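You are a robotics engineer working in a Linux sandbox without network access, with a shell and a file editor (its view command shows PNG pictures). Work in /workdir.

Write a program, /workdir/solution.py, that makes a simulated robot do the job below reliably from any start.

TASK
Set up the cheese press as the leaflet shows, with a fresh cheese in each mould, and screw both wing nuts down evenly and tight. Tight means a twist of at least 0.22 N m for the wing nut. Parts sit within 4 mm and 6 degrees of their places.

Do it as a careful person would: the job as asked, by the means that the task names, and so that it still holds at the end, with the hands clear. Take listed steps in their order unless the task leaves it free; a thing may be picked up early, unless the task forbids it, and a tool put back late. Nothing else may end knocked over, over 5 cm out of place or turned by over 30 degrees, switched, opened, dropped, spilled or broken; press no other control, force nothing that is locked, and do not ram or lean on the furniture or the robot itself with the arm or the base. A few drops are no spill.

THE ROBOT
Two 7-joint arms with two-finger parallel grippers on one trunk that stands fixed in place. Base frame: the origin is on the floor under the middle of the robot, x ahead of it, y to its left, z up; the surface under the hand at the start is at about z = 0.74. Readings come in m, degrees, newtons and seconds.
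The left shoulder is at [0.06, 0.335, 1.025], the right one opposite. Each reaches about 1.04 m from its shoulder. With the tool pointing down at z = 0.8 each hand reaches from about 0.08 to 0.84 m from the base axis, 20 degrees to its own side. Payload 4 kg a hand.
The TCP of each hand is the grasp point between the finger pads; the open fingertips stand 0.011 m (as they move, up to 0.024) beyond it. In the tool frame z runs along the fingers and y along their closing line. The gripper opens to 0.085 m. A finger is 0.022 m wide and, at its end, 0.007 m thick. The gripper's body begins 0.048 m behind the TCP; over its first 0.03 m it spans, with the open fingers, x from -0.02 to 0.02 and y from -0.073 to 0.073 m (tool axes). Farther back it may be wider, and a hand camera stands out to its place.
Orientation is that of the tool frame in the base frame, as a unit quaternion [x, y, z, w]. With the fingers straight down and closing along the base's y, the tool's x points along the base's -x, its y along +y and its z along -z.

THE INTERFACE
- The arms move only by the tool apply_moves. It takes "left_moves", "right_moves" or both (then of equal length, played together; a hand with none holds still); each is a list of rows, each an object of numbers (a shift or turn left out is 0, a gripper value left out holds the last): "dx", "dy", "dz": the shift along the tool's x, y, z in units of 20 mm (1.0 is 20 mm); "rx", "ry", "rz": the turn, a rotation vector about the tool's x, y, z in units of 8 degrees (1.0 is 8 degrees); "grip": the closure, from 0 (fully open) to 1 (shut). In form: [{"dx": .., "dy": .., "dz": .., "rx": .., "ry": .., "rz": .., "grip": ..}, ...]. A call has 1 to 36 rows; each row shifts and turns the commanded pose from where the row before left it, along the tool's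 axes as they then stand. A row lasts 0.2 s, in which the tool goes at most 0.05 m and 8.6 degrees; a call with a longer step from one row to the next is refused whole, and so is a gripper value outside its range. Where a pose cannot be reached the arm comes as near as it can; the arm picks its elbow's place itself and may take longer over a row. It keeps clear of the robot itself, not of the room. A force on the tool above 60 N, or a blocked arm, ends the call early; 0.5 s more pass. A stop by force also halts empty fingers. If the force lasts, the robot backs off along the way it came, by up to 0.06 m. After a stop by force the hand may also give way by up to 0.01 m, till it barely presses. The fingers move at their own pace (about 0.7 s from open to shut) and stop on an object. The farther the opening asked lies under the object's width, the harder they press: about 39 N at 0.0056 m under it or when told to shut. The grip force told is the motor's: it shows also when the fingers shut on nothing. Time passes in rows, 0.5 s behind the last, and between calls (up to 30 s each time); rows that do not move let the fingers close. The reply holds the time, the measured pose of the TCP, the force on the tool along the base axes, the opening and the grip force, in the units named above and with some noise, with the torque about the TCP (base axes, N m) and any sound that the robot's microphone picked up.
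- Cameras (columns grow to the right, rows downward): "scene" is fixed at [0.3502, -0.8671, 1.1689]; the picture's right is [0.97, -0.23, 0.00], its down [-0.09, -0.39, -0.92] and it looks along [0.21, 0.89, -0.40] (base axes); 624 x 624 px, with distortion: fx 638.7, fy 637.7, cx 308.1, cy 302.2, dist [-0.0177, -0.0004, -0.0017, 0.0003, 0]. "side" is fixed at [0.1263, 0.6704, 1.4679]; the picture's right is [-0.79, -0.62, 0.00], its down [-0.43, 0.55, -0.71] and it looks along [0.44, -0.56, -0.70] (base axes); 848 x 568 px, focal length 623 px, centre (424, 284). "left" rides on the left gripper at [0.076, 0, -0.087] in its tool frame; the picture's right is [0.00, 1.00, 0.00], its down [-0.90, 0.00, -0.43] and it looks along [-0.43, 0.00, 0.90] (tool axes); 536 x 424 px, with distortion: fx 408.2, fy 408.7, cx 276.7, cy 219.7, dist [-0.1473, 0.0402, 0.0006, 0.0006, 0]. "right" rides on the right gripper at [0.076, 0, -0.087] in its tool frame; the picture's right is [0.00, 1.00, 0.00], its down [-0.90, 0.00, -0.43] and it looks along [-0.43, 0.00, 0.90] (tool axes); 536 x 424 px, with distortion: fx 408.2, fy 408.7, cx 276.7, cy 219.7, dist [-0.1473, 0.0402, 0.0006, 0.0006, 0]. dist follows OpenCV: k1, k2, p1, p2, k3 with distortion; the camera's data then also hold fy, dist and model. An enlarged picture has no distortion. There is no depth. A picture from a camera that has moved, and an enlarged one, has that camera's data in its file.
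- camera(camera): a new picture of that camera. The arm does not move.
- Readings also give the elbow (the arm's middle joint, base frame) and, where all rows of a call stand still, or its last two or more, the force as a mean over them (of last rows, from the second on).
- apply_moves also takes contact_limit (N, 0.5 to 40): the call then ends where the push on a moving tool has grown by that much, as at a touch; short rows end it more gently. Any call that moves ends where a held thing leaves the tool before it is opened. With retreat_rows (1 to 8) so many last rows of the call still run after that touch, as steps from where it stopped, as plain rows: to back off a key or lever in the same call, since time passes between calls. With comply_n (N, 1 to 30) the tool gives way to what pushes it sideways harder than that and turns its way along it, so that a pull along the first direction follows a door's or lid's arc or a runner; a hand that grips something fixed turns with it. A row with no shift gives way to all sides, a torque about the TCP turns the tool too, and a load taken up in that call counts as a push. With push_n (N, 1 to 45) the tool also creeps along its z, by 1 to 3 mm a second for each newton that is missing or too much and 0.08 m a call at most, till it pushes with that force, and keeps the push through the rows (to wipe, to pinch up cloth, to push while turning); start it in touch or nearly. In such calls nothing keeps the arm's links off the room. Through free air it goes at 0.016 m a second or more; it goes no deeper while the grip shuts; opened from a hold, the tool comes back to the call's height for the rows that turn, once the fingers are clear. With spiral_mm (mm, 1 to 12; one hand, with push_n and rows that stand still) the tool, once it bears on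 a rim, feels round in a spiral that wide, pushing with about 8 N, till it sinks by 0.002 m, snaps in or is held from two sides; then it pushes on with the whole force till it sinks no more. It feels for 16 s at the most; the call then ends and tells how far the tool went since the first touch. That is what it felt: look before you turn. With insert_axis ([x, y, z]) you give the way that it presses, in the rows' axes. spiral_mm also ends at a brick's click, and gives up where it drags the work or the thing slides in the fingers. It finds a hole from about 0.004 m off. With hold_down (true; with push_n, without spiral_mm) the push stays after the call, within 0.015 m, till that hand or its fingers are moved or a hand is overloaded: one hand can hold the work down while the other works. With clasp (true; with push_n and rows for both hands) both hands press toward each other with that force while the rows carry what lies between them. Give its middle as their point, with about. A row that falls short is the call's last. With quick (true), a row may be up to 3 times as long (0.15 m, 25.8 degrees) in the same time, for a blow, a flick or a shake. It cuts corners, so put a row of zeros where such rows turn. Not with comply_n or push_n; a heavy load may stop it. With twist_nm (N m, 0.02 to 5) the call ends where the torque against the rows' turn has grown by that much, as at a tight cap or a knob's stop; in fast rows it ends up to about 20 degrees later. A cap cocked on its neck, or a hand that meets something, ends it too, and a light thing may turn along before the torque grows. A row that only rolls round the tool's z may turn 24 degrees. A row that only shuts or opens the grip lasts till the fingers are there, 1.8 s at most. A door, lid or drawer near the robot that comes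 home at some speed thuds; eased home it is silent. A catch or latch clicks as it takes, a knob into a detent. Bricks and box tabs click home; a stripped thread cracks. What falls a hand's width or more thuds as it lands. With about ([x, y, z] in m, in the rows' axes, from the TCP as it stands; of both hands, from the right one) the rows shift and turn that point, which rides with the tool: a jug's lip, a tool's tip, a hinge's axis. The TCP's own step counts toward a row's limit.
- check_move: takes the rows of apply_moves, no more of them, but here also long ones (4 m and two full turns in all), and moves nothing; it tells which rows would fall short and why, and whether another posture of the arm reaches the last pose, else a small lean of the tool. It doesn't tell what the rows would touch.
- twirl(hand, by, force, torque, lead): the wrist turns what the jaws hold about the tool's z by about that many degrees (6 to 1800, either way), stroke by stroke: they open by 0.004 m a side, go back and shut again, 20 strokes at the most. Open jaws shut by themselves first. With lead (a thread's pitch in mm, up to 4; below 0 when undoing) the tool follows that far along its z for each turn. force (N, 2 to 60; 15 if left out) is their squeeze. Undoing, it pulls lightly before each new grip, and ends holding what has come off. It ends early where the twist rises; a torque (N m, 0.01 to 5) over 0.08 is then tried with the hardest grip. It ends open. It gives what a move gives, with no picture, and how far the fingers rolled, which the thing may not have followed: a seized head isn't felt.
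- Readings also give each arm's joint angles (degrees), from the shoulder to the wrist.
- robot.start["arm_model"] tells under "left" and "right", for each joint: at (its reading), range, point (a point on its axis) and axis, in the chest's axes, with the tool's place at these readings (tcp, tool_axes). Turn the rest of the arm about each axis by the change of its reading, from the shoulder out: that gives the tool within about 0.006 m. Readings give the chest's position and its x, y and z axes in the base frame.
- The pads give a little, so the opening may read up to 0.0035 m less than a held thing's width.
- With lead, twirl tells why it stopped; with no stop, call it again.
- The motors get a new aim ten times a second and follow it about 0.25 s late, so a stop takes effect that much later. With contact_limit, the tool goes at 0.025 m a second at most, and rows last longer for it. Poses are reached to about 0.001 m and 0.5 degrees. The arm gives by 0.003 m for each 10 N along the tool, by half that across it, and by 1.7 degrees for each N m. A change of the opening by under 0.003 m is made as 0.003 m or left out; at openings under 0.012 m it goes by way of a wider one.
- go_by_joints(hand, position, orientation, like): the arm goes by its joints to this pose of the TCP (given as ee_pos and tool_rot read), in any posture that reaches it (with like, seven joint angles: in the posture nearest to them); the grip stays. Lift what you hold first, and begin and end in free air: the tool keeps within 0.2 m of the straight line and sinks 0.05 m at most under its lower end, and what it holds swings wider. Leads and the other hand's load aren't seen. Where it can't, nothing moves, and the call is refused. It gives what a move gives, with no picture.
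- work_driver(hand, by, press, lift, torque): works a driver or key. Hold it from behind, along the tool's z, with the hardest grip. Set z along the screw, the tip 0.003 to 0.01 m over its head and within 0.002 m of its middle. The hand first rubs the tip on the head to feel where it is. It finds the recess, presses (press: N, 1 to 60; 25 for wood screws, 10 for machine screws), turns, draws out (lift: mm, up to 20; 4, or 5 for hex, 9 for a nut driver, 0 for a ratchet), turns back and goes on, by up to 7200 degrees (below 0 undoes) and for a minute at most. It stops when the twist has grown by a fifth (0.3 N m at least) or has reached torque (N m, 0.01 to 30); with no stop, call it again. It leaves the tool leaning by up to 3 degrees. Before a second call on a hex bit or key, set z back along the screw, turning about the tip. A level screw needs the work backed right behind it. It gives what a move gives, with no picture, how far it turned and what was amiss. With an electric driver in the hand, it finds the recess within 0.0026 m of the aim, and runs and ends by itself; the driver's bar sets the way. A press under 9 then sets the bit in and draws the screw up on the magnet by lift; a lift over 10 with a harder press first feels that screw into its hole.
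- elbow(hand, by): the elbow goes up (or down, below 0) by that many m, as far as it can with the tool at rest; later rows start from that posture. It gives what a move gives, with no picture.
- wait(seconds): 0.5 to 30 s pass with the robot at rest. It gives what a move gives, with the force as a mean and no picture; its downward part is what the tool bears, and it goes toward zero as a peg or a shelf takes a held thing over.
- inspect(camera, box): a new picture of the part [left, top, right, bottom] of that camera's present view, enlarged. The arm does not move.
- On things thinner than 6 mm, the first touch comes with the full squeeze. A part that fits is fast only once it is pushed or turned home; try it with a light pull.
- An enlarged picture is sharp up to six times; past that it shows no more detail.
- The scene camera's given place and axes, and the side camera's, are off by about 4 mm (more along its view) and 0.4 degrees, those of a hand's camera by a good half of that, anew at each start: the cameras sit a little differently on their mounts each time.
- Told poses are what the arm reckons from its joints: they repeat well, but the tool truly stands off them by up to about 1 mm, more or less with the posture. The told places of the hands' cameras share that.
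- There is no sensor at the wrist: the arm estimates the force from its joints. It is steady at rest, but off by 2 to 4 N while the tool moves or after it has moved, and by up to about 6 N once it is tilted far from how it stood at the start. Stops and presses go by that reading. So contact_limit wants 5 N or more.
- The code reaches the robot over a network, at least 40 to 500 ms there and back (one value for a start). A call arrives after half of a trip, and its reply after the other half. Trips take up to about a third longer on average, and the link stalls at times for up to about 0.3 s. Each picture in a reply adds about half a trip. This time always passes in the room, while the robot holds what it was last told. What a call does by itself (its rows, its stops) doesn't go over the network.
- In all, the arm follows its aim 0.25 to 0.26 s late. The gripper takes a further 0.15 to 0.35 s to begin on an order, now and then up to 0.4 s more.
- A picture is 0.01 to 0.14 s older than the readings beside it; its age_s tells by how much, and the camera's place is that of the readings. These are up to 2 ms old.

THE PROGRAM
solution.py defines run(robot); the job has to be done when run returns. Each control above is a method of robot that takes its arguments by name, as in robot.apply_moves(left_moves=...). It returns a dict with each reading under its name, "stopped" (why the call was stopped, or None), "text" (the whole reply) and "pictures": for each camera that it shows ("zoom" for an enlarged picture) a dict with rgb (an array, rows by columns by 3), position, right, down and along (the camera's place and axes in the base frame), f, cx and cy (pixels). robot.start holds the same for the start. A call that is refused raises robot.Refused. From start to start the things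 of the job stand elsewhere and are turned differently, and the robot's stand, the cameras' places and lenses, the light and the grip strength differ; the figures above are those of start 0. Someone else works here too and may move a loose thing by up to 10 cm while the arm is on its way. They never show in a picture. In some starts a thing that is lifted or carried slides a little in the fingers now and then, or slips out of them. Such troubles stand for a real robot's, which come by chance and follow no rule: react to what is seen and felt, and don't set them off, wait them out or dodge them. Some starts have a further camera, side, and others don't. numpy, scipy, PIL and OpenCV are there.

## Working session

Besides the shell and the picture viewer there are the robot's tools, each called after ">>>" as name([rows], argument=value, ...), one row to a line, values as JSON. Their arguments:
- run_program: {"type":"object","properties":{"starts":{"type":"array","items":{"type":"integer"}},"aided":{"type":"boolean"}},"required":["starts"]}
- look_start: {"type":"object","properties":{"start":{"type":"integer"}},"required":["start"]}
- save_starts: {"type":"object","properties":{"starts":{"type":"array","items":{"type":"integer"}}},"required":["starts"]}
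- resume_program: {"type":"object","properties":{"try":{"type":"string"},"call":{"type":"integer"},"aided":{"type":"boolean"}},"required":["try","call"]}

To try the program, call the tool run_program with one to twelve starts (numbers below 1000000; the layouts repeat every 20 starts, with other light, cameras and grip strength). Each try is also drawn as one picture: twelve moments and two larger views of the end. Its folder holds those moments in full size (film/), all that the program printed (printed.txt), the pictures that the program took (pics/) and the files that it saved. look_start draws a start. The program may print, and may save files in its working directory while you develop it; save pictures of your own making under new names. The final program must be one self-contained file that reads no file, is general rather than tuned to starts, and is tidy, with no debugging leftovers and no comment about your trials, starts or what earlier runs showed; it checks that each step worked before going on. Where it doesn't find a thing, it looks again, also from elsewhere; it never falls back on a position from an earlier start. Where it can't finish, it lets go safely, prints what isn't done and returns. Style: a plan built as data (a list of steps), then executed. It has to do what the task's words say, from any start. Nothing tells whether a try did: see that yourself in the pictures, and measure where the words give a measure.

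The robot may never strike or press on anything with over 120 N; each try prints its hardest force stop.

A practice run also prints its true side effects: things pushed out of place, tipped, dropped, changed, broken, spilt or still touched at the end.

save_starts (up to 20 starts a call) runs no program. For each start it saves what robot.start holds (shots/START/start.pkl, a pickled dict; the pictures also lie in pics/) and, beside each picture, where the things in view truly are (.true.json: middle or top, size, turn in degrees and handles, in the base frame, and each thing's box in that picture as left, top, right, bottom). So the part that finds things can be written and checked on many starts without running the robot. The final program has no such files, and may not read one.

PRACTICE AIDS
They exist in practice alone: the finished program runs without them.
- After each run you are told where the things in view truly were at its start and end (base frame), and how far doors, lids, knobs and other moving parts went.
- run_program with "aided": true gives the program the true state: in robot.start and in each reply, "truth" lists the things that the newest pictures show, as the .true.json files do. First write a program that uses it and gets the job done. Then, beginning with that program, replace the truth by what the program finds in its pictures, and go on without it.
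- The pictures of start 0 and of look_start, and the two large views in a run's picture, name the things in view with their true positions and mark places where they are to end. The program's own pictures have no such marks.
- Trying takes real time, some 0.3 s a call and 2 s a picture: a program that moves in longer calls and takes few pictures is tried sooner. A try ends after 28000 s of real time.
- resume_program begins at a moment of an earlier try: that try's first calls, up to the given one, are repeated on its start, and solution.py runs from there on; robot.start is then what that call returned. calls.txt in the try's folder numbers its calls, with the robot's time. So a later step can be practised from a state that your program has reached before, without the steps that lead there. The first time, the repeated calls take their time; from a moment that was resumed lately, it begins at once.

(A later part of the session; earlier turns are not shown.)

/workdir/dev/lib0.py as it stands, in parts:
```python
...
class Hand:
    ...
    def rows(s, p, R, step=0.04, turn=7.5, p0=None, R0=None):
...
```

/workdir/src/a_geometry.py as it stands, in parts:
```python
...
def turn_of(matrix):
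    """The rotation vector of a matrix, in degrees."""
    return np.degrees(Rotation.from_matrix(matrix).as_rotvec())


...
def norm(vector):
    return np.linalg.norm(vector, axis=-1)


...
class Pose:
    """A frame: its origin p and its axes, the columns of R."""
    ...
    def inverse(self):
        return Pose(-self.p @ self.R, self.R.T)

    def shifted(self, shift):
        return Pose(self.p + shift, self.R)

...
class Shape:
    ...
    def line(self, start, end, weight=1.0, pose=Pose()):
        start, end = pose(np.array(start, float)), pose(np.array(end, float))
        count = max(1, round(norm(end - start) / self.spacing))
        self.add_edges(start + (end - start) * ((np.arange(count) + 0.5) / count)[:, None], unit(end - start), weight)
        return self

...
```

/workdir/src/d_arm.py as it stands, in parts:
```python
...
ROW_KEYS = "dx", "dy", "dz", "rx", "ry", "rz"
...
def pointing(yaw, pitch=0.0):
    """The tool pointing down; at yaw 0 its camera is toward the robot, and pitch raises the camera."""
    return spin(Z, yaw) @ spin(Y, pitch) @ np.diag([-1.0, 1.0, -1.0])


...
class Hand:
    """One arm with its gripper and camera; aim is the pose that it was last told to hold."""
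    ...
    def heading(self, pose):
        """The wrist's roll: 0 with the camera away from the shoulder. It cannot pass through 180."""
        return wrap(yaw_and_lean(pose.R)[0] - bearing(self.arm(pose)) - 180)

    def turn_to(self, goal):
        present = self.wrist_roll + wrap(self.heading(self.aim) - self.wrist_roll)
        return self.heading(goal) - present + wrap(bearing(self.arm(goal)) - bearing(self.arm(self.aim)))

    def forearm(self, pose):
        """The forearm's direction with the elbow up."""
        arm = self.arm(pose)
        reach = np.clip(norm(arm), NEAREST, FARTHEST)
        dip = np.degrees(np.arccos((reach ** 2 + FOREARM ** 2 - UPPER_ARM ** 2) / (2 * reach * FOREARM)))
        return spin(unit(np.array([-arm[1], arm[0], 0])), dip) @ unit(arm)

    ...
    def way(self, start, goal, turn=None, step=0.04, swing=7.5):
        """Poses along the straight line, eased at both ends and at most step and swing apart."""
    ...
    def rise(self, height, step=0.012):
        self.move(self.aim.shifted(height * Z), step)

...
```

```bash
cd /workdir && cat src/c_vision.py && sed -n 1,39p src/b_parts.py
```

```text
# -------------------------------------------------------------------------------------- vision

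Fit = namedtuple("Fit", "pose quality seen doubt")


def freedom(shifts=(), turns=(), lever=(0, 0, 0)):
    """The ways a pose may be off, each at its full range: shifts, and turns about a point lever behind it."""
    rows = [(*shift, 0, 0, 0) for shift in shifts] + [(*np.cross(np.radians(turn), lever), *turn) for turn in turns]
    return np.array(rows, float)


def displaced(pose, twist):
    return pose.turned(twist[3:]).shifted(twist[:3])


def motions(free, levers):
    return free[:, None, :3] + np.cross(np.radians(free[:, None, 3:]), levers)


def doubt_of(shape, pose, free, firmness):
    """How far the shape's edges may be off, in the mean."""
    moves = motions(free, shape.edges[:, :3] @ pose.R.T)
    metric = np.einsum("inc,jnc->ij", moves, moves) / moves.shape[1]
    return np.sqrt(np.trace(np.linalg.solve(firmness + 3 * np.eye(len(free)), metric)))


def sample(image, pixels):
    shape = pixels.shape[:-1]
    pixels = pixels.astype(np.float32).reshape(shape[0], -1, 2)
    values = cv2.remap(image, pixels, None, cv2.INTER_LINEAR, borderMode=cv2.BORDER_REPLICATE)
    return values.reshape(shape + image.shape[2:])


def edge_field(image, floor):
    """Each pixel's edge as a vector at twice the angle of its normal, near unit length where it is clear."""
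    dx, dy = (cv2.Sobel(image, -1, *order) / 8 for order in ((1, 0), (0, 1)))
    xx, yy, xy = (dx * dx).sum(2), (dy * dy).sum(2), (dx * dy).sum(2)
    return np.dstack([xx - yy, 2 * xy]) / (xx + yy + floor ** 2)[..., None]


def doubled(normals):
    return np.c_[normals[:, 0] ** 2 - normals[:, 1] ** 2, 2 * normals[:, 0] * normals[:, 1]]


def camera_pose(picture):
    u, _, v = np.linalg.svd(np.c_[picture["right"], picture["down"], picture["along"]])
    return Pose(picture["position"], u @ v)


class Sight:
    """What the camera of a picture can see from a pose; screens are the (shape, pose) pairs in its way."""

    def __init__(self, picture, camera, screens=()):
        self.camera, self.screens = camera, list(screens)
        self.focal = np.array([picture["f"], picture.get("fy", picture["f"])])
        self.centre = np.array([picture["cx"], picture["cy"]]) - 0.5
        self.lens = picture.get("dist", np.zeros(5))
        self.size = np.array(picture["rgb"].shape[1::-1])

    def project(self, points):
        local = self.camera.local(points)
        flat = (local[..., :2] / np.maximum(local[..., 2:], 0.01)).clip(-1.3, 1.3)
        x, y = flat[..., 0], flat[..., 1]
        square = x * x + y * y
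        k1, k2, p1, p2, k3 = self.lens
        bent = flat * (1 + square * (k1 + square * (k2 + square * k3)))[..., None]
        bent += np.stack([2 * p1 * x * y + p2 * (square + 2 * x * x), p1 * (square + 2 * y * y) + 2 * p2 * x * y], -1)
        return bent * self.focal + self.centre

    def framed(self, pixels, margin=4):
        return ((pixels > margin) & (pixels < self.size - 1 - margin)).all(-1)

    def shows(self, points, screens=()):
        shown = self.framed(self.project(points))
        for shape, pose in [*self.screens, *screens]:
            if not shown.any():
                break
            ends, eye = pose.local(points[shown]), pose.local(self.camera.p)
            if shape.may_hide(ends, eye):
                shown[shown] = shape.depth_inside(ends, eye) < 0.0008
        return shown


class View(Sight):
    """A sight with its picture."""

    def __init__(self, picture, camera, screens=()):
        super().__init__(picture, camera, screens)
        self.rgb = cv2.GaussianBlur(picture["rgb"].astype(np.float32), (0, 0), 0.8)
        self.image = np.log(self.rgb + 40)
        self.floor = max(0.02, 3 * np.median(norm(cv2.Sobel(self.image, -1, 1, 0) / 8)))
        self.field = edge_field(self.image, 1.5 * self.floor)

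    def colours(self):
        """The picture in the terms of a Colour: the many brown pixels give the table's own."""
        logs = np.log(self.rgb + 8)
        colours = np.dstack([logs.mean(2), -np.diff(logs, axis=2)])
        brown = ((colours > (3.9, 0.08, 0.12)) & (colours < (5.4, 0.38, 0.55))).all(2)
        return colours - (np.median(colours[brown], 0) if brown.any() else 0)


def likeness(colours, colour):
    """From 0 to 1, how well colours match, allowing for the darker, warmer light in the shade."""
    off, shade = (colours - colour.mean) / colour.spread, np.array([-0.25, 0.1, 0.12]) / colour.spread
    distance = (off ** 2).sum(-1) - (off @ shade) ** 2 / (1 + shade @ shade)
    return (1 + distance / 6) ** -3.0


class Trace:
    """The visible edges of a posed shape in one view, and how they move in it with the pose."""

    def __init__(self, view, shape, pose, free, screens):
        points, tangents, weights = shape.outline(pose.local(view.camera.p))
        points, tangents = pose(points), tangents @ pose.R.T
        shown = view.shows(points, [(shape, pose), *screens])
        self.view, self.points, self.tangents, self.weights = view, points[shown], tangents[shown], weights[shown]
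        self.origin, self.free = pose, free
        self.slack = np.hypot(0.7, 0.00025 * view.focal[0] / max(norm(view.camera.p - pose.p), 0.08))
        self.place(pose)

    def place(self, pose):
        move = pose @ self.origin.inverse()
        points, project = move(self.points), self.view.project
        self.pixels = project(points)
        self.along = unit(project(points + self.tangents @ move.R.T * 1e-4) - self.pixels)
        self.normals = self.along[:, ::-1] * (1, -1)
        self.flow = (project(points + 0.01 * motions(self.free, points - pose.p)) - self.pixels) / 0.01
        self.slopes = (self.flow * self.normals).sum(2).T

    def firmness(self, shares=1.0):
        return (self.slopes.T * self.weights * shares) @ self.slopes / (3 * self.slack ** 2)

    def vote(self, steps, blur):
        """For each trial step in the free ways, the weight of the edges that land on an edge of the picture."""
        field = cv2.GaussianBlur(self.view.field, (0, 0), blur)
        keep = slice(None, None, len(self.weights) // 250 + 1)
        pixels = self.pixels[keep] + np.tensordot(steps, self.flow[:, keep], 1)
        return (sample(field, pixels) * doubled(self.normals[keep])).sum(2) @ self.weights[keep] * keep.step

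    def match(self, window):
        """The distance in pixels from each edge to the nearest clear one in the picture, and how clear that is."""
        offsets = np.arange(-2 * window - 1, 2 * window + 1.1, 0.5)
        across = self.pixels[:, None] + offsets[:, None] * self.normals[:, None]
        profile = sum(sample(self.view.image, across + t * self.along[:, None]) for t in (-2, -1, 0, 1, 2)) / 5
        step = norm(profile[:, 2:] - profile[:, :-2])
        left, middle, right = step[:, :-2], step[:, 1:-1], step[:, 2:]
        clear = middle ** 2 / (middle ** 2 + self.view.floor ** 2) * ((middle >= left) & (middle > right))
        clear *= np.sqrt(middle / (middle.max(1, keepdims=True) + 1e-9))
        best = (clear * np.exp(-0.5 * (offsets[2:-2] / window) ** 2)).argmax(1)
        at = np.arange(len(best)), best
        fraction = (left[at] - right[at]) / np.minimum(left[at] - 2 * middle[at] + right[at], -1e-9) / 2
        return offsets[2:-2][best] + 0.5 * fraction.clip(-1, 1), clear[at]


def trial_steps(slopes, weights):
    """A grid over the free ways, dense where they move the edges much, and its spacing in pixels."""
    strengths, ways = np.linalg.eigh((slopes.T * weights) @ slopes / weights.sum())
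    spans, spacing = np.sqrt(strengths.clip(0)), 1.0
    while np.prod(2 * np.round(spans / spacing) + 1) > 4000:
        spacing *= 1.2
    counts = np.round(spans / spacing).astype(int)
    axes = [np.arange(-n, n + 1) / max(n, 1) for n in counts]
    return np.stack(np.meshgrid(*axes), -1).reshape(-1, len(axes)) @ ways.T, spacing


def settle(views, shape, guess, free, screens, step, window):
    """Draws the shape's edges onto the pictures' edges, from the guess moved by step."""
    traces = [Trace(view, shape, displaced(guess, step @ free), free, screens) for view in views]
    traces = [trace for trace in traces if len(trace.weights)]
    if not traces:
        return Fit(guess, 0.0, 0.0, np.inf)
    for narrowing in (1.0, 0.7, 0.5, 0.3, 0.0, 0.0, 0.0):
        firmness, pull, hits = 0.0, -3.0 * step, 0.0
        for trace in traces:
            trace.place(displaced(guess, step @ free))
            width = max(trace.slack, narrowing * window)
            gaps, clear = trace.match(width + 0.5)
            shares = clear / (1 + (gaps / width / 1.5) ** 2) ** 2
            firmness += trace.firmness(shares)
            pull += (trace.slopes.T * trace.weights * shares) @ gaps / (3 * trace.slack ** 2)
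            hits += (trace.weights * clear) @ np.exp(-0.5 * (gaps / trace.slack) ** 2)
        step = step + np.linalg.solve(firmness + 3 * np.eye(len(free)), pull)
    seen = sum(trace.weights.sum() for trace in traces)
    return Fit(displaced(guess, step @ free), hits / (seen + 3), seen / shape.edges[:, 6].sum(),
               doubt_of(shape, guess, free, firmness))


def fit(views, shape, guess, free, screens=()):
    """The pose near the guess at which the shape's edges best match the views."""
    traces = [Trace(view, shape, guess, free, screens) for view in views]
    traces = [trace for trace in traces if len(trace.weights) > 5]
    if not traces:
        return Fit(guess, 0.0, 0.0, np.inf)
    steps, spacing = trial_steps(np.vstack([t.slopes for t in traces]), np.hstack([t.weights for t in traces]))
    votes = sum(trace.vote(steps, 0.6 * spacing) for trace in traces)
    views = [trace.view for trace in traces]
    fits = [settle(views, shape, guess, free, screens, 0 * steps[0], 3.0)]
    for _ in range(3):
        step = steps[votes.argmax()]
        fits.append(settle(views, shape, guess, free, screens, step, 1.5 * spacing + 1))
        votes[np.abs((steps - step) @ traces[0].slopes.T).mean(1) < spacing + 1] = -np.inf
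    return max(fits, key=lambda found: found.quality)


def on_table(kind, rest, shift, turn):
    """The freedom of a part that rests on something level."""
    return freedom([shift * X, shift * Y], [turn * Z] if kind.period or rest.tilt else [])


class Chart:
    """Pictures from above, redrawn on level planes, in which parts are searched all over."""

    CELL = 0.0025

    def __init__(self, views, low, high):
        self.views, self.low = views, np.array(low)
        axes = [np.arange(a, b, self.CELL) for a, b in zip(low, high)]
        self.grid = np.stack(np.meshgrid(*axes), -1)
        self.layers, self.planes = [], {}
        for view in views:
            u, v = np.meshgrid(*(np.arange(0, n, 4) for n in view.size))
            rays = np.dstack([(np.dstack([u, v]) - view.centre) / view.focal, np.ones(u.shape)]).reshape(-1, 3)
            ends = view.camera(rays * 0.25)
            free = view.shows(ends).reshape(u.shape) | ~view.framed(view.project(ends)).reshape(u.shape)
            free = cv2.resize(cv2.erode(free.astype(np.float32), np.ones((5, 5))), tuple(map(int, view.size)))
            self.layers.append(np.dstack([cv2.GaussianBlur(view.image, (0, 0), 0.6), view.colours(), free]))

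    def plane(self, z):
        """The edge field, the colours and what is seen at all, for things at height z."""
        if z not in self.planes:
            points = np.dstack([self.grid, np.full(self.grid.shape[:2], TABLE + z)])
            total = np.zeros(self.grid.shape[:2] + (6,), np.float32)
            for view, layer in zip(self.views, self.layers):
                pixels = view.project(points)
                inside = view.framed(pixels)
                if inside.any():
                    box = np.ix_(*(np.flatnonzero(inside.any(axis)) for axis in (1, 0)))
                    drawn = np.dstack([sample(part.copy(), pixels[box]) for part in (layer[..., :3], layer[..., 3:])])
                    weight = inside[box] * drawn[..., 6] / (0.1 + norm((pixels[box] - view.centre) / view.focal) ** 2)
                    field = edge_field(drawn[..., :3].copy(), 2.2 * view.floor)
                    total[box] += np.dstack([field, drawn[..., 3:6], np.ones(weight.shape)]) * weight[..., None]
            mean = total[..., :5] / np.maximum(total[..., 5:], 1e-6)
            self.planes[z] = cv2.GaussianBlur(mean[..., :2], (0, 0), 0.7), mean[..., 2:], total[..., 5] > 0.1
        return self.planes[z]

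    def gather(self, image, points, values):
        """At each cell, the sum over the points of their values times the image at their offset."""
        cells = np.round(points[:, :2] / self.CELL).astype(int)
        reach = np.abs(cells).max(0)
        stamp = np.zeros((2 * reach[1] + 1, 2 * reach[0] + 1, values.shape[1]), np.float32)
        np.add.at(stamp, tuple((cells + reach).T[::-1]), values)
        padded = cv2.copyMakeBorder(image, *map(int, reach[[1, 1, 0, 0]]), cv2.BORDER_CONSTANT)
        return cv2.matchTemplate(padded, stamp, cv2.TM_CCORR)

    def search(self, kind, rest, count):
        """Places on the table where the kind may rest in this way, the likeliest first, with their scores."""
        points, tangents, weights = kind.shape.outline(rest.local(Z))
        shown = kind.shape.depth_inside(points, rest.local(Z)) < 0.0008
        points, tangents = rest(points), tangents @ rest.R.T
        shown &= (np.abs(tangents[:, 2]) < 0.6) & (weights >= 0.5) & (points[:, 2] < 0.07)
        points, tangents, weights = points[shown], tangents[shown], weights[shown] / weights[shown].sum()
        heights = np.round(points[:, 2] / 0.004) * 0.004
        tints = []
        for colour in kind.colours:
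            spots = rest(np.array(colour.spots) * MM)
            _, colours, known = self.plane(np.round(spots[:, 2].mean() / 0.004) * 0.004)
            tints.append(((likeness(colours, colour) * known).astype(np.float32), spots))
        radius = norm(points[:, :2]).max()
        period = 360 if rest.tilt else kind.period
        yaws = np.arange(0, period, np.degrees(2.4 * self.CELL / radius)) if period else [0.0]
        if kind is LEAFLET:
            yaws = np.arange(-120, -59, 2.0)
        best, best_yaw = np.zeros(self.grid.shape[:2]), np.zeros(self.grid.shape[:2])
        for yaw in yaws:
            turn = Pose(R=spin(Z, yaw))
            stamps = -doubled(unit(turn(tangents)[:, :2])) * weights[:, None]
            edges = sum(self.gather(self.plane(z)[0], turn(points[heights == z]), stamps[heights == z])
                        for z in np.unique(heights))
            tones = [self.gather(image, turn(spots), np.full((len(spots), 1), 1 / len(spots))) for image, spots in tints]
            score = edges * np.prod(np.add(tones, 0.02), 0) ** (1 / len(tones))
            best_yaw[score > best] = yaw
            best = np.maximum(best, score)
        found = []
        for _ in range(count):
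            cell = np.unravel_index(best.argmax(), best.shape)
            found.append((best[cell], Pose.flat(*self.grid[cell], TABLE, best_yaw[cell]) @ rest))
            best[norm(self.grid - self.grid[cell]) < min(radius, 0.03)] = 0
        return found


# --------------------------------------------------------------------------------------- parts

ROD, RING = 0.115, 0.046
BASE_TOP, ROD_TOP = 0.026, 0.158
WING = [(7.5, 2), (18, 5), (24, 14), (23, 22), (16, 23), (7.5, 11.6)]
THREAD_PITCH = 0.00125


def base_shape():
    shape = Shape(5).block(290, 136, 0, 26)
    shape.spacing = 2.5
    for at in itertools.product((-55, 55), (-54, 54)):
        shape.block(28, 10, 24, 34, 0.7, at)
    for side in (-1, 1):
        shape.block(10, 36, 24, 34, 0.7, (side * 97.5, 0))
        shape.drum(7, 26, 33, top=0, foot=0, side=0, at=(side * 115, 0))
        shape.drum(4, 33, 157, top=0, foot=0, side=0.6, at=(side * 115, 0)).ring(3, 158, 1.0, (side * 115, 0))
    return shape


def pan_shape():
    shape = Shape(4).prism(rectangle(182, 94), 1, 3, top=0, foot=0.3)
    for side in (-1, 1):
        shape.prism(rectangle(182, 2, (0, side * 46)), 3, 19, top=0, foot=0)
        shape.prism(rectangle(2, 90, (side * 90, 0)), 3, 19, top=0, foot=0)
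    return shape.loop(rectangle(182, 94), 19).loop(rectangle(178, 90), 19, 0.6).loop(rectangle(178, 90), 3, 0.6)


def board_shape():
    shape = Shape(3.5).prism(rectangle(173, 85), 0, 8)
    for x in (-46, 46):
        shape.drum(35, 8, 13, top=0.8, foot=0.4, side=0, bore=32, at=(x, 0))
        shape.ring(32, 13, 0.8, (x, 0)).ring(32, 8, 0.4, (x, 0))
    return shape.drum(7, 8, 35, top=0.5, foot=0.3, side=0.5).ring(6, 36, 0.5)


def bar_shape():
```

```bash
cd /workdir && cat src/a_geometry.py
```

```text
"""Sets up the cheese press: finds every part with the hand cameras, stacks the parts in the
leaflet's order and screws both wing nuts down in turns until they are tight.

Lengths are in metres and angles in degrees, except in the part models, which are in millimetres.
"""
import contextlib
import itertools
from collections import namedtuple

import cv2
import numpy as np
from scipy.spatial.transform import Rotation

MM = 0.001
TABLE = 0.74
X, Y, Z = np.eye(3)


class Trouble(Exception):
    """A step did not work out; it may be tried again."""


class GiveUp(Exception):
    """The job cannot go on."""


# ------------------------------------------------------------------------------------ geometry

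def spin(axis, degrees):
    return cv2.Rodrigues(np.radians(degrees) * np.asarray(axis, float))[0]


def turn_of(matrix):
    """The rotation vector of a matrix, in degrees."""
    return np.degrees(Rotation.from_matrix(matrix).as_rotvec())


def wrap(angle, period=360.0):
    return (angle + period / 2) % period - period / 2


def bearing(vector):
    return np.degrees(np.arctan2(vector[1], vector[0]))


def norm(vector):
    return np.linalg.norm(vector, axis=-1)


def unit(vector):
    return vector / np.maximum(norm(vector), 1e-12)[..., None]


def level(vector):
    return np.array([vector[0], vector[1], 0.0])


class Pose:
    """A frame: its origin p and its axes, the columns of R."""

    def __init__(self, p=(0, 0, 0), R=np.eye(3)):
        self.p, self.R = np.array(p, float), R

    @staticmethod
    def flat(x, y, z, yaw=0.0):
        return Pose((x, y, z), spin(Z, yaw))

    def __matmul__(self, other):
        return Pose(self(other.p), self.R @ other.R)

    def __call__(self, points):
        return points @ self.R.T + self.p

    def local(self, points):
        return (points - self.p) @ self.R

    def inverse(self):
        return Pose(-self.p @ self.R, self.R.T)

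    def shifted(self, shift):
        return Pose(self.p + shift, self.R)

    def turned(self, vector, about=None):
        """Turned by a rotation vector in degrees, about its origin or another point."""
        R = spin(vector, 1.0)
        about = self.p if about is None else about
        return Pose(about + R @ (self.p - about), R @ self.R)

    @property
    def yaw(self):
        return bearing(self.R[:, 0])

    @property
    def tilt(self):
        return np.degrees(np.arccos(np.clip(self.R[2, 2], -1, 1)))


class Prism:
    """A convex outline drawn out along z."""

    def __init__(self, outline, low, high, pose):
        sides = np.roll(outline, -1, 0) - outline
        normals = unit(np.c_[sides[:, 1], -sides[:, 0]])
        normals *= np.sign(((outline - outline.mean(0)) * normals).sum(1))[:, None]
        self.normals = np.vstack([np.c_[normals, np.zeros(len(normals))], Z, -Z])
        self.offsets = np.r_[(normals * outline).sum(1), high, -low]
        self.pose = pose

    def chord(self, points, eye):
        """The share of each line from a point to the eye that runs inside."""
        points, eye = self.pose.local(points), self.pose.local(eye)
        rate = (eye - points) @ self.normals.T
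        rate[np.abs(rate) < 1e-12] = 1e-12
        cut = (self.offsets - points @ self.normals.T) / rate
        enter = np.where(rate < 0, cut, 0).max(1).clip(0)
        return (np.where(rate > 0, cut, 1).min(1) - enter).clip(0)


class Drum:
    """An upright cylinder, hollow if it has a bore."""

    def __init__(self, centre, radius, low, high, bore):
        self.centre, self.radius, self.low, self.high, self.bore = centre, radius, low, high, bore

    def chord(self, points, eye):
        ray = eye - points
        rise = np.where(np.abs(ray[:, 2]) < 1e-12, 1e-12, ray[:, 2])
        ends = np.sort((np.array([self.low, self.high]) - points[:, 2:]) / rise[:, None], 1).clip(0, 1)
        start, run = points[:, :2] - self.centre, ray[:, :2]
        square = (run ** 2).sum(1) + 1e-16
        middle = -(start * run).sum(1) / square

        def inside(radius):
            half = np.sqrt((middle ** 2 - ((start ** 2).sum(1) - radius ** 2) / square).clip(0))
            return (np.minimum(middle + half, ends[:, 1]) - np.maximum(middle - half, ends[:, 0])).clip(0)

        return inside(self.radius) - inside(self.bore)


def rectangle(length, width, at=(0, 0)):
    return np.array([(-1, -1), (1, -1), (1, 1), (-1, 1)]) * (length / 2, width / 2) + at


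class Shape:
    """A model in millimetres: edges to look for, solids that hide edges, and points to keep clear of."""

    def __init__(self, spacing):
        self.spacing = spacing
        self.edges = np.zeros((0, 7))
        self.skin, self.bounds = np.zeros((0, 3)), None
        self.walls, self.solids = [], []

    def add_edges(self, points, tangents, weight):
        if weight:
            rows = np.c_[points * MM, np.broadcast_to(tangents, points.shape), np.full(len(points), weight)]
            self.edges = np.vstack([self.edges, rows])

    def line(self, start, end, weight=1.0, pose=Pose()):
        start, end = pose(np.array(start, float)), pose(np.array(end, float))
        count = max(1, round(norm(end - start) / self.spacing))
        self.add_edges(start + (end - start) * ((np.arange(count) + 0.5) / count)[:, None], unit(end - start), weight)
        return self

    def loop(self, outline, z, weight=1.0, pose=Pose()):
        for a, b in zip(outline, np.roll(outline, -1, 0)):
            self.line((*a, z), (*b, z), weight, pose)
        return self

    def ring(self, radius, z, weight=1.0, at=(0, 0)):
        angle = np.linspace(0, 2 * np.pi, max(16, round(2 * np.pi * radius / self.spacing)), endpoint=False)
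        c, s = np.cos(angle), np.sin(angle)
        self.add_edges(np.c_[at[0] + radius * c, at[1] + radius * s, z + 0 * c], np.c_[-s, c, 0 * c], weight)
        return self

    def prism(self, outline, low, high, top=1.0, foot=0.4, pose=Pose()):
        outline = np.array(outline, float)
        self.solids.append(Prism(outline * MM, low * MM, high * MM, Pose(pose.p * MM, pose.R)))
        self.loop(outline, high, top, pose).loop(outline, low, foot, pose)
        for corner in outline:
            self.line((*corner, low), (*corner, high), min(top, foot), pose)
        rim = np.vstack([np.linspace(a, b, int(norm(b - a) / 5) + 1, endpoint=False)
                         for a, b in zip(outline, np.roll(outline, -1, 0))])
        grid = np.mgrid[rim[:, 0].min():rim[:, 0].max():7, rim[:, 1].min():rim[:, 1].max():7].reshape(2, -1).T
        face = [q for q in grid if cv2.pointPolygonTest(outline.astype(np.float32), tuple(q), False) > 0]
        self.add_skin(rim, low, high, face, pose)
        return self

    def block(self, length, width, low, high, weight=1.0, at=(0, 0)):
        """A wooden block with its edges chamfered by 2 mm."""
        self.prism(rectangle(length, width, at), low + 2, high - 2, top=weight, foot=weight / 2)
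        return self.prism(rectangle(length - 4, width - 4, at), high - 2, high, top=weight / 2, foot=0)

    def drum(self, radius, low, high, top=1.0, foot=0.4, side=0.7, bore=0.0, at=(0, 0)):
        self.solids.append(Drum(np.array(at) * MM, radius * MM, low * MM, high * MM, bore * MM))
        self.ring(radius, high, top, at).ring(radius, low, foot, at)
        if side:
            count = max(1, round((high - low) / self.spacing))
            heights = low + (high - low) * (np.arange(count) + 0.5) / count
            self.walls.append((np.array(at) * MM, radius * MM, heights * MM, side))
        circles = []
        for r in np.arange(radius, bore, -6):
            angle = np.linspace(0, 2 * np.pi, int(r * 1.4) + 4, endpoint=False)
            circles.append(np.c_[np.cos(angle), np.sin(angle)] * r + at)
        self.add_skin(circles[0], low, high, np.vstack(circles), Pose())
        return self

    def add_skin(self, rim, low, high, face, pose):
        layers = [np.c_[rim, np.full(len(rim), z)] for z in np.linspace(low, high, int((high - low) / 12) + 2)]
        layers.append(np.c_[np.reshape(face, (-1, 2)), np.full(len(face), high)])
        self.skin = np.vstack([self.skin, pose(np.vstack(layers)) * MM])
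        self.bounds = np.array([self.skin.min(0), self.skin.max(0)])

    def outline(self, eye):
        """Points, tangents and weights of the edges, with the round walls' outlines as seen from eye."""
        rows = [self.edges]
        for centre, radius, heights, weight in self.walls:
            distance = norm(eye[:2] - centre)
            if distance > 1.5 * radius:
                for sign in (-1, 1):
                    angle = np.radians(bearing(eye[:2] - centre)) + sign * np.arccos(radius / distance)
                    x, y = centre + radius * np.array([np.cos(angle), np.sin(angle)])
                    rows.append(np.array([(x, y, z, 0, 0, 1, weight) for z in heights]))
        rows = np.vstack(rows)
        return rows[:, :3], rows[:, 3:6], rows[:, 6]

    def may_hide(self, points, eye):
        """Whether the box round the shape meets the box round the lines of sight, up to the shape's top."""
        if not len(self.skin):
            return bool(self.solids)
        low, high = self.bounds
        tops = points + (eye - points) * ((high[2] - points[:, 2:]) / (eye[2] - points[:, 2:])).clip(0, 1)
        ends = np.vstack([points, tops if eye[2] > high[2] else eye])
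        return (ends.min(0) < high).all() and (ends.max(0) > low).all()

    def depth_inside(self, points, eye):
        """How far the line of sight from each point runs through this shape."""
        return sum(solid.chord(points, eye) for solid in self.solids) * norm(eye - points)
```

```bash
cd /workdir && cat > dev/e20.py <<'E'

def run(robot):
    import pickle
    hand=Hand(robot,'left',1); hand.rise(0.02); out=[]
    rng=np.random.default_rng(int(robot.start['left_ee_pos'][0]*1e4))
    n=0
    while n<260:
        lean=rng.choice([20,40,50,62,62]); a=rng.uniform(-180,180); side=rng.choice([1,-1])
        p=np.array([rng.uniform(.26,.85),rng.uniform(-.22,.5),.765]); tool=Pose(p,pointing(a,lean*side))
        arm=hand.arm(tool); r=norm(arm)
        if not .27<r<.73 or abs(hand.heading(tool))>150: continue
        if arm[0]>.3 and rng.random()<.7: continue
        n+=1
        over=tool.shifted(.1*Z); poses=hand.way(hand.aim,over,hand.turn_to(over),step=.15,swing=25)+[tool]; rows=[]
        for b,c in zip([hand.aim]+poses,poses):
            s=b.inverse()@c; rows.append({k:float(v) for k,v in zip(ROW_KEYS,np.r_[s.p/.02,turn_of(s.R)/8])})
        try: t=robot.check_move(left_moves=rows)['text']
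        except robot.Refused as e: t='REFUSED '+str(e)
        out.append((lean,side,p,tool.R,arm,hand.heading(tool),hand.forearm(tool)@tool.R[:,2],len(rows),t))
    pickle.dump(out,open('probe.pkl','wb'))
E
cat src/a_geometry.py src/b_parts.py src/c_vision.py src/d_arm.py dev/e20.py > solution.py
```

```text
(no output)
```

>>> run_program(starts=[0,1], aided=true)

```text
start 0: the program ran to its end; ended at 20 s after 261 calls; force stops 0; side effects: none; picture: runs/031_start0/film.png
truly, at the start (base frame, m): cheese press base middle [0.609, 0.029, 0.819], turned -89.0 degrees; whey pan middle [0.471, 0.118, 0.75], turned -93.0 degrees; draining board middle [0.448, -0.094, 0.758], turned -96.0 degrees; cheese mould middle [0.457, 0.278, 0.765], turned -74.0 degrees; fresh cheese middle [0.504, 0.411, 0.762], turned -9.0 degrees; follower middle [0.749, 0.202, 0.755], turned -89.0 degrees; pusher block middle [0.7, -0.249, 0.755], turned 70.0 degrees; washer middle [0.609, -0.221, 0.759], turned -87.0 degrees; cheese mould middle [0.598, 0.394, 0.765], turned -21.0 degrees; fresh cheese middle [0.583, 0.232, 0.762], turned -120.0 degrees; follower middle [0.429, 0.428, 0.755], turned 78.0 degrees; pusher block middle [0.534, -0.27, 0.755], turned -80.0 degrees; washer middle [0.611, -0.271, 0.759], turned -87.0 degrees; crossbar middle [0.751, -0.016, 0.75], turned 90.0 degrees; wing nut middle [0.715, -0.353, 0.749], turned 65.0 degrees; wing nut middle [0.536, -0.405, 0.749], turned 165.0 degrees
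truly, at the end (base frame, m): cheese press base middle [0.609, 0.029, 0.819], turned -89.0 degrees; whey pan middle [0.471, 0.118, 0.75], turned -93.0 degrees; draining board middle [0.448, -0.094, 0.758], turned -96.0 degrees; cheese mould middle [0.457, 0.278, 0.765], turned -74.0 degrees; fresh cheese middle [0.504, 0.411, 0.762], turned -9.0 degrees; follower middle [0.749, 0.202, 0.755], turned -89.0 degrees; pusher block middle [0.7, -0.249, 0.755], turned 70.0 degrees; washer middle [0.609, -0.221, 0.759], turned -87.0 degrees; cheese mould middle [0.598, 0.394, 0.765], turned -21.0 degrees; fresh cheese middle [0.583, 0.232, 0.762], turned -120.0 degrees; follower middle [0.429, 0.428, 0.755], turned 78.0 degrees; pusher block middle [0.534, -0.27, 0.755], turned -80.0 degrees; washer middle [0.611, -0.271, 0.759], turned -87.0 degrees; crossbar middle [0.751, -0.016, 0.75], turned 90.0 degrees; wing nut middle [0.715, -0.353, 0.749], turned 65.0 degrees; wing nut middle [0.536, -0.405, 0.749], turned 165.0 degrees

start 1: the program ran to its end; ended at 47 s after 261 calls; force stops 0; side effects: none; picture: runs/031_start1/film.png
truly, at the start (base frame, m): cheese press base middle [0.53, 0.068, 0.819], turned -88.0 degrees; whey pan middle [0.386, 0.236, 0.75], turned -89.0 degrees; draining board middle [0.36, -0.175, 0.758], turned 111.0 degrees; cheese mould middle [0.535, 0.296, 0.765], turned 172.0 degrees; fresh cheese middle [0.353, 0.467, 0.762], turned -154.0 degrees; follower middle [0.622, 0.306, 0.755], turned 160.0 degrees; pusher block middle [0.348, 0.057, 0.755], turned 130.0 degrees; washer middle [0.502, -0.131, 0.759], turned -80.0 degrees; cheese mould middle [0.669, 0.486, 0.765], turned -96.0 degrees; fresh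 cheese middle [0.444, 0.475, 0.762], turned -6.0 degrees; follower middle [0.488, 0.384, 0.755], turned -59.0 degrees; pusher block middle [0.648, -0.149, 0.755], turned 125.0 degrees; washer middle [0.511, -0.18, 0.759], turned -80.0 degrees; crossbar middle [0.74, -0.198, 0.75], turned 78.0 degrees; wing nut middle [0.566, -0.297, 0.749], turned 13.0 degrees; wing nut middle [0.486, -0.355, 0.749], turned -54.0 degrees
truly, at the end (base frame, m): cheese press base middle [0.53, 0.068, 0.819], turned -88.0 degrees; whey pan middle [0.386, 0.236, 0.75], turned -89.0 degrees; draining board middle [0.36, -0.175, 0.758], turned 111.0 degrees; cheese mould middle [0.535, 0.296, 0.765], turned 172.0 degrees; fresh cheese middle [0.353, 0.467, 0.762], turned -154.0 degrees; follower middle [0.622, 0.306, 0.755], turned 160.0 degrees; pusher block middle [0.348, 0.057, 0.755], turned 130.0 degrees; washer middle [0.502, -0.131, 0.759], turned -80.0 degrees; cheese mould middle [0.669, 0.486, 0.765], turned -96.0 degrees; fresh cheese middle [0.444, 0.475, 0.762], turned -6.0 degrees; follower middle [0.488, 0.384, 0.755], turned -59.0 degrees; pusher block middle [0.648, -0.149, 0.755], turned 125.0 degrees; washer middle [0.511, -0.18, 0.759], turned -80.0 degrees; crossbar middle [0.74, -0.198, 0.75], turned 78.0 degrees; wing nut middle [0.566, -0.297, 0.749], turned 13.0 degrees; wing nut middle [0.486, -0.355, 0.749], turned -54.0 degrees
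```

```bash
cd /workdir && cat > dev/e20a.py <<'E'
import pickle,numpy as np,collections,re,cv2
D=sum((pickle.load(open(f'runs/031_start{s}/probe.pkl','rb')) for s in (0,1)),[])
C=collections.Counter(re.sub(r'[\d.]+','N',d[-1])[:170] for d in D)
for k,v in C.most_common(8): print(v,k)
im=np.full((900,1200,3),255,np.uint8)
for d in D:
    lean,side,p,R,arm,h,b,n,t=d; ok='every row' in t
    w=arm+(.06,.335,1.025)
    u=lambda q:(int(700-q[1]*900),int(880-q[0]*900))
    if not ok: cv2.line(im,u(w),u(w+.06*R[:,2]),(0,0,255) if b>-.33 else (255,0,255),1)
    cv2.circle(im,u(w),4 if not ok else 3,((0,0,255) if b>-.33 else (255,0,255)) if not ok else (0,160,0),-1)
for v in np.arange(-.5,.9,.1): cv2.line(im,(int(700-v*900),0),(int(700-v*900),900),(220,220,220)); cv2.putText(im,'%.1f'%v,(int(700-v*900),895),0,.4,0); cv2.line(im,(0,int(880-v*900)),(1200,int(880-v*900)),(220,220,220)); cv2.putText(im,'%.1f'%v,(0,int(880-v*900)),0,.4,0)
cv2.imwrite('/tmp/reach.png',im)
E
python dev/e20a.py
```

```text
486 every row is in reach
8 left hand would fall short: row N, N, N, N (row N: the arm would meet the other arm; short by N m and N degrees; another posture of the arm reaches the last pose)
4 left hand would fall short: row N, N, N, N, N, N (row N: the arm would meet the other arm; short by N m and N degrees; another posture of the arm reaches the last pose)
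4 left hand would fall short: row N, N, N (row N: the arm would meet the other arm; short by N m and N degrees; another posture of the arm reaches the last pose)
3 left hand would fall short: row N, N (row N: the arm would meet the other arm; short by N m and N degrees; another posture of the arm reaches the last pose)
3 left hand would fall short: row N, N, N, N, N, N, N (row N: the arm would meet the other arm; short by N m and N degrees; another posture of the arm reaches the last pose
2 left hand would fall short: row N (row N: the arm would meet the robot's body; short by N m and N degrees; no clear posture reaches the last pose from here; it does with 
2 left hand would fall short: row N (row N: joint N at its end (N is at the shoulder); short by N m and N degrees; no clear posture reaches the last pose from here; it does
```

View /tmp/reach.png

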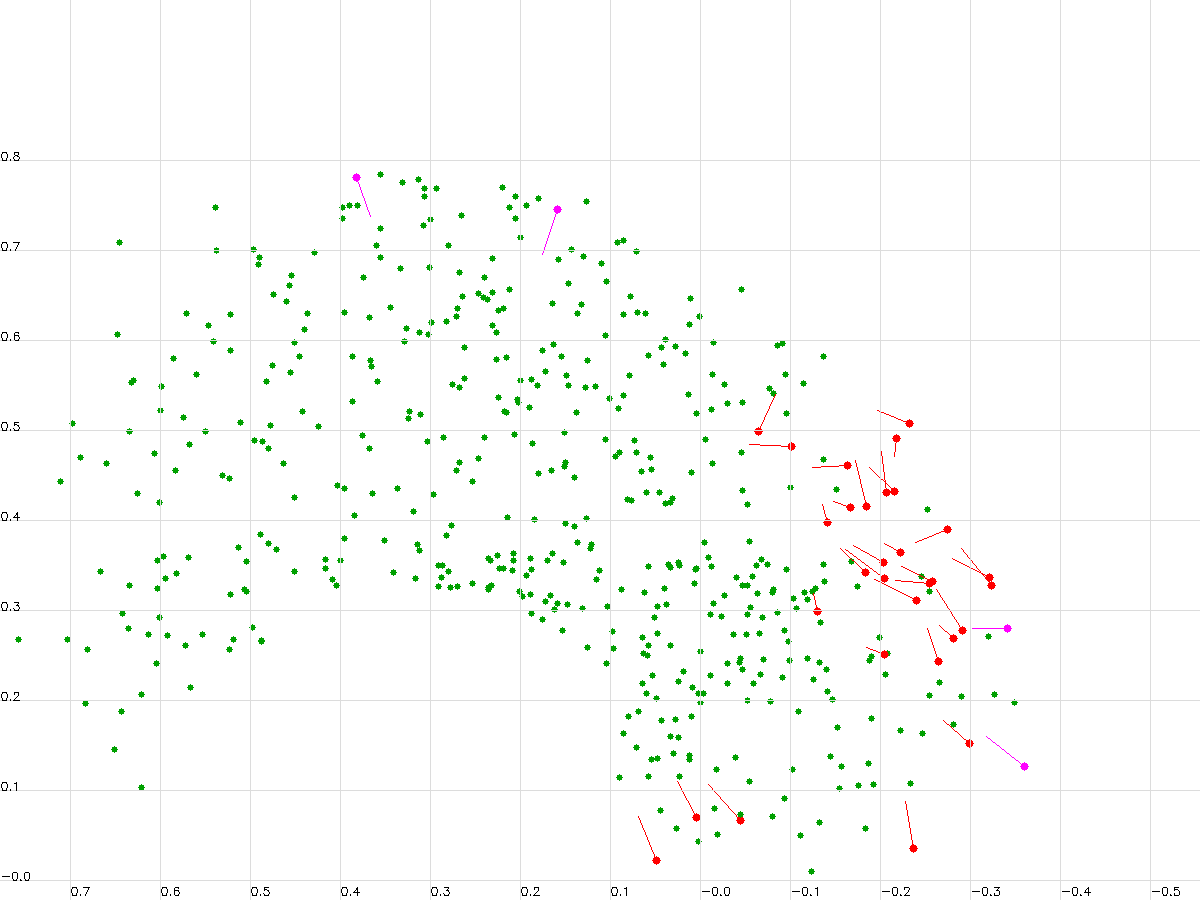

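```bash
cd /workdir && grep -E "^(338|339|340|345|347) " runs/030_start5/calls.txt | cut -c1-420; grep -E "^(32[5-7]) " runs/030_start1/calls.txt | cut -c1-420; ls runs/030_start1 | grep -v state; awk '$1>=336 && $1<=346' runs/030_start5/log.txt | cut -c1-170
```

```text
338 671.7 s apply_moves
339 676.5 s apply_moves
340 681.5 s apply_moves
345 693.2 s apply_moves
347 700.7 s apply_moves
325 674.0 s apply_moves
326 674.2 s camera
327 679.5 s apply_moves
calls.txt
film.png
fits.pkl
log.txt
printed.txt
solution.py
336 668s    #105 check_hold wing nut q 0.80 seen 0.49 doubt 0.54 dist 117 moved (0.1 0.2 0.2) (-0.5 0.2 0.2) err(1.2 -1.0 0.8) dyaw 0.5 tilt 119.3/119
336 668s    #105 check_hold wing nut q 0.81 seen 0.49 doubt 0.69 dist 117 moved (0.2 0.3 0.5) (-0.6 0.3 0.1) err(1.3 -0.9 1.0) dyaw 0.5 tilt 119.1/119
338 672s  pick wing nut left cost 11.5 (369 -55 762) yaw -149 lean 50 -> (380 40 767) yaw 90 lean 41 table
340 682s TROUBLE Trouble the left arm fell 47 mm short
341 683s  pick wing nut left cost 12.0 (373 -53 764) yaw 31 lean 40 -> (405 11 763) yaw 90 lean 51 table
343 690s    #106 locate wing nut q 0.32 seen 0.68 doubt 0.37 dist 146 moved (-3.1 -2.4 0.0) (-5.6 -3.3 -6.0) err(-0.8 -0.6 0.9) dyaw -5.4 tilt 90.3/120
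343 690s    #106 locate wing nut q 0.64 seen 0.66 doubt 0.17 dist 142 moved (-1.8 -0.2 0.0) (0.0 -0.0 -0.1) err(1.1 0.6 -0.7) dyaw 0.5 tilt 119.5/120
345 693s TROUBLE Trouble the left arm fell 43 mm short
346 695s  pick wing nut left cost 12.5 (368 -56 762) yaw -150 lean 50 -> (380 40 767) yaw 90 lean 41 table
```

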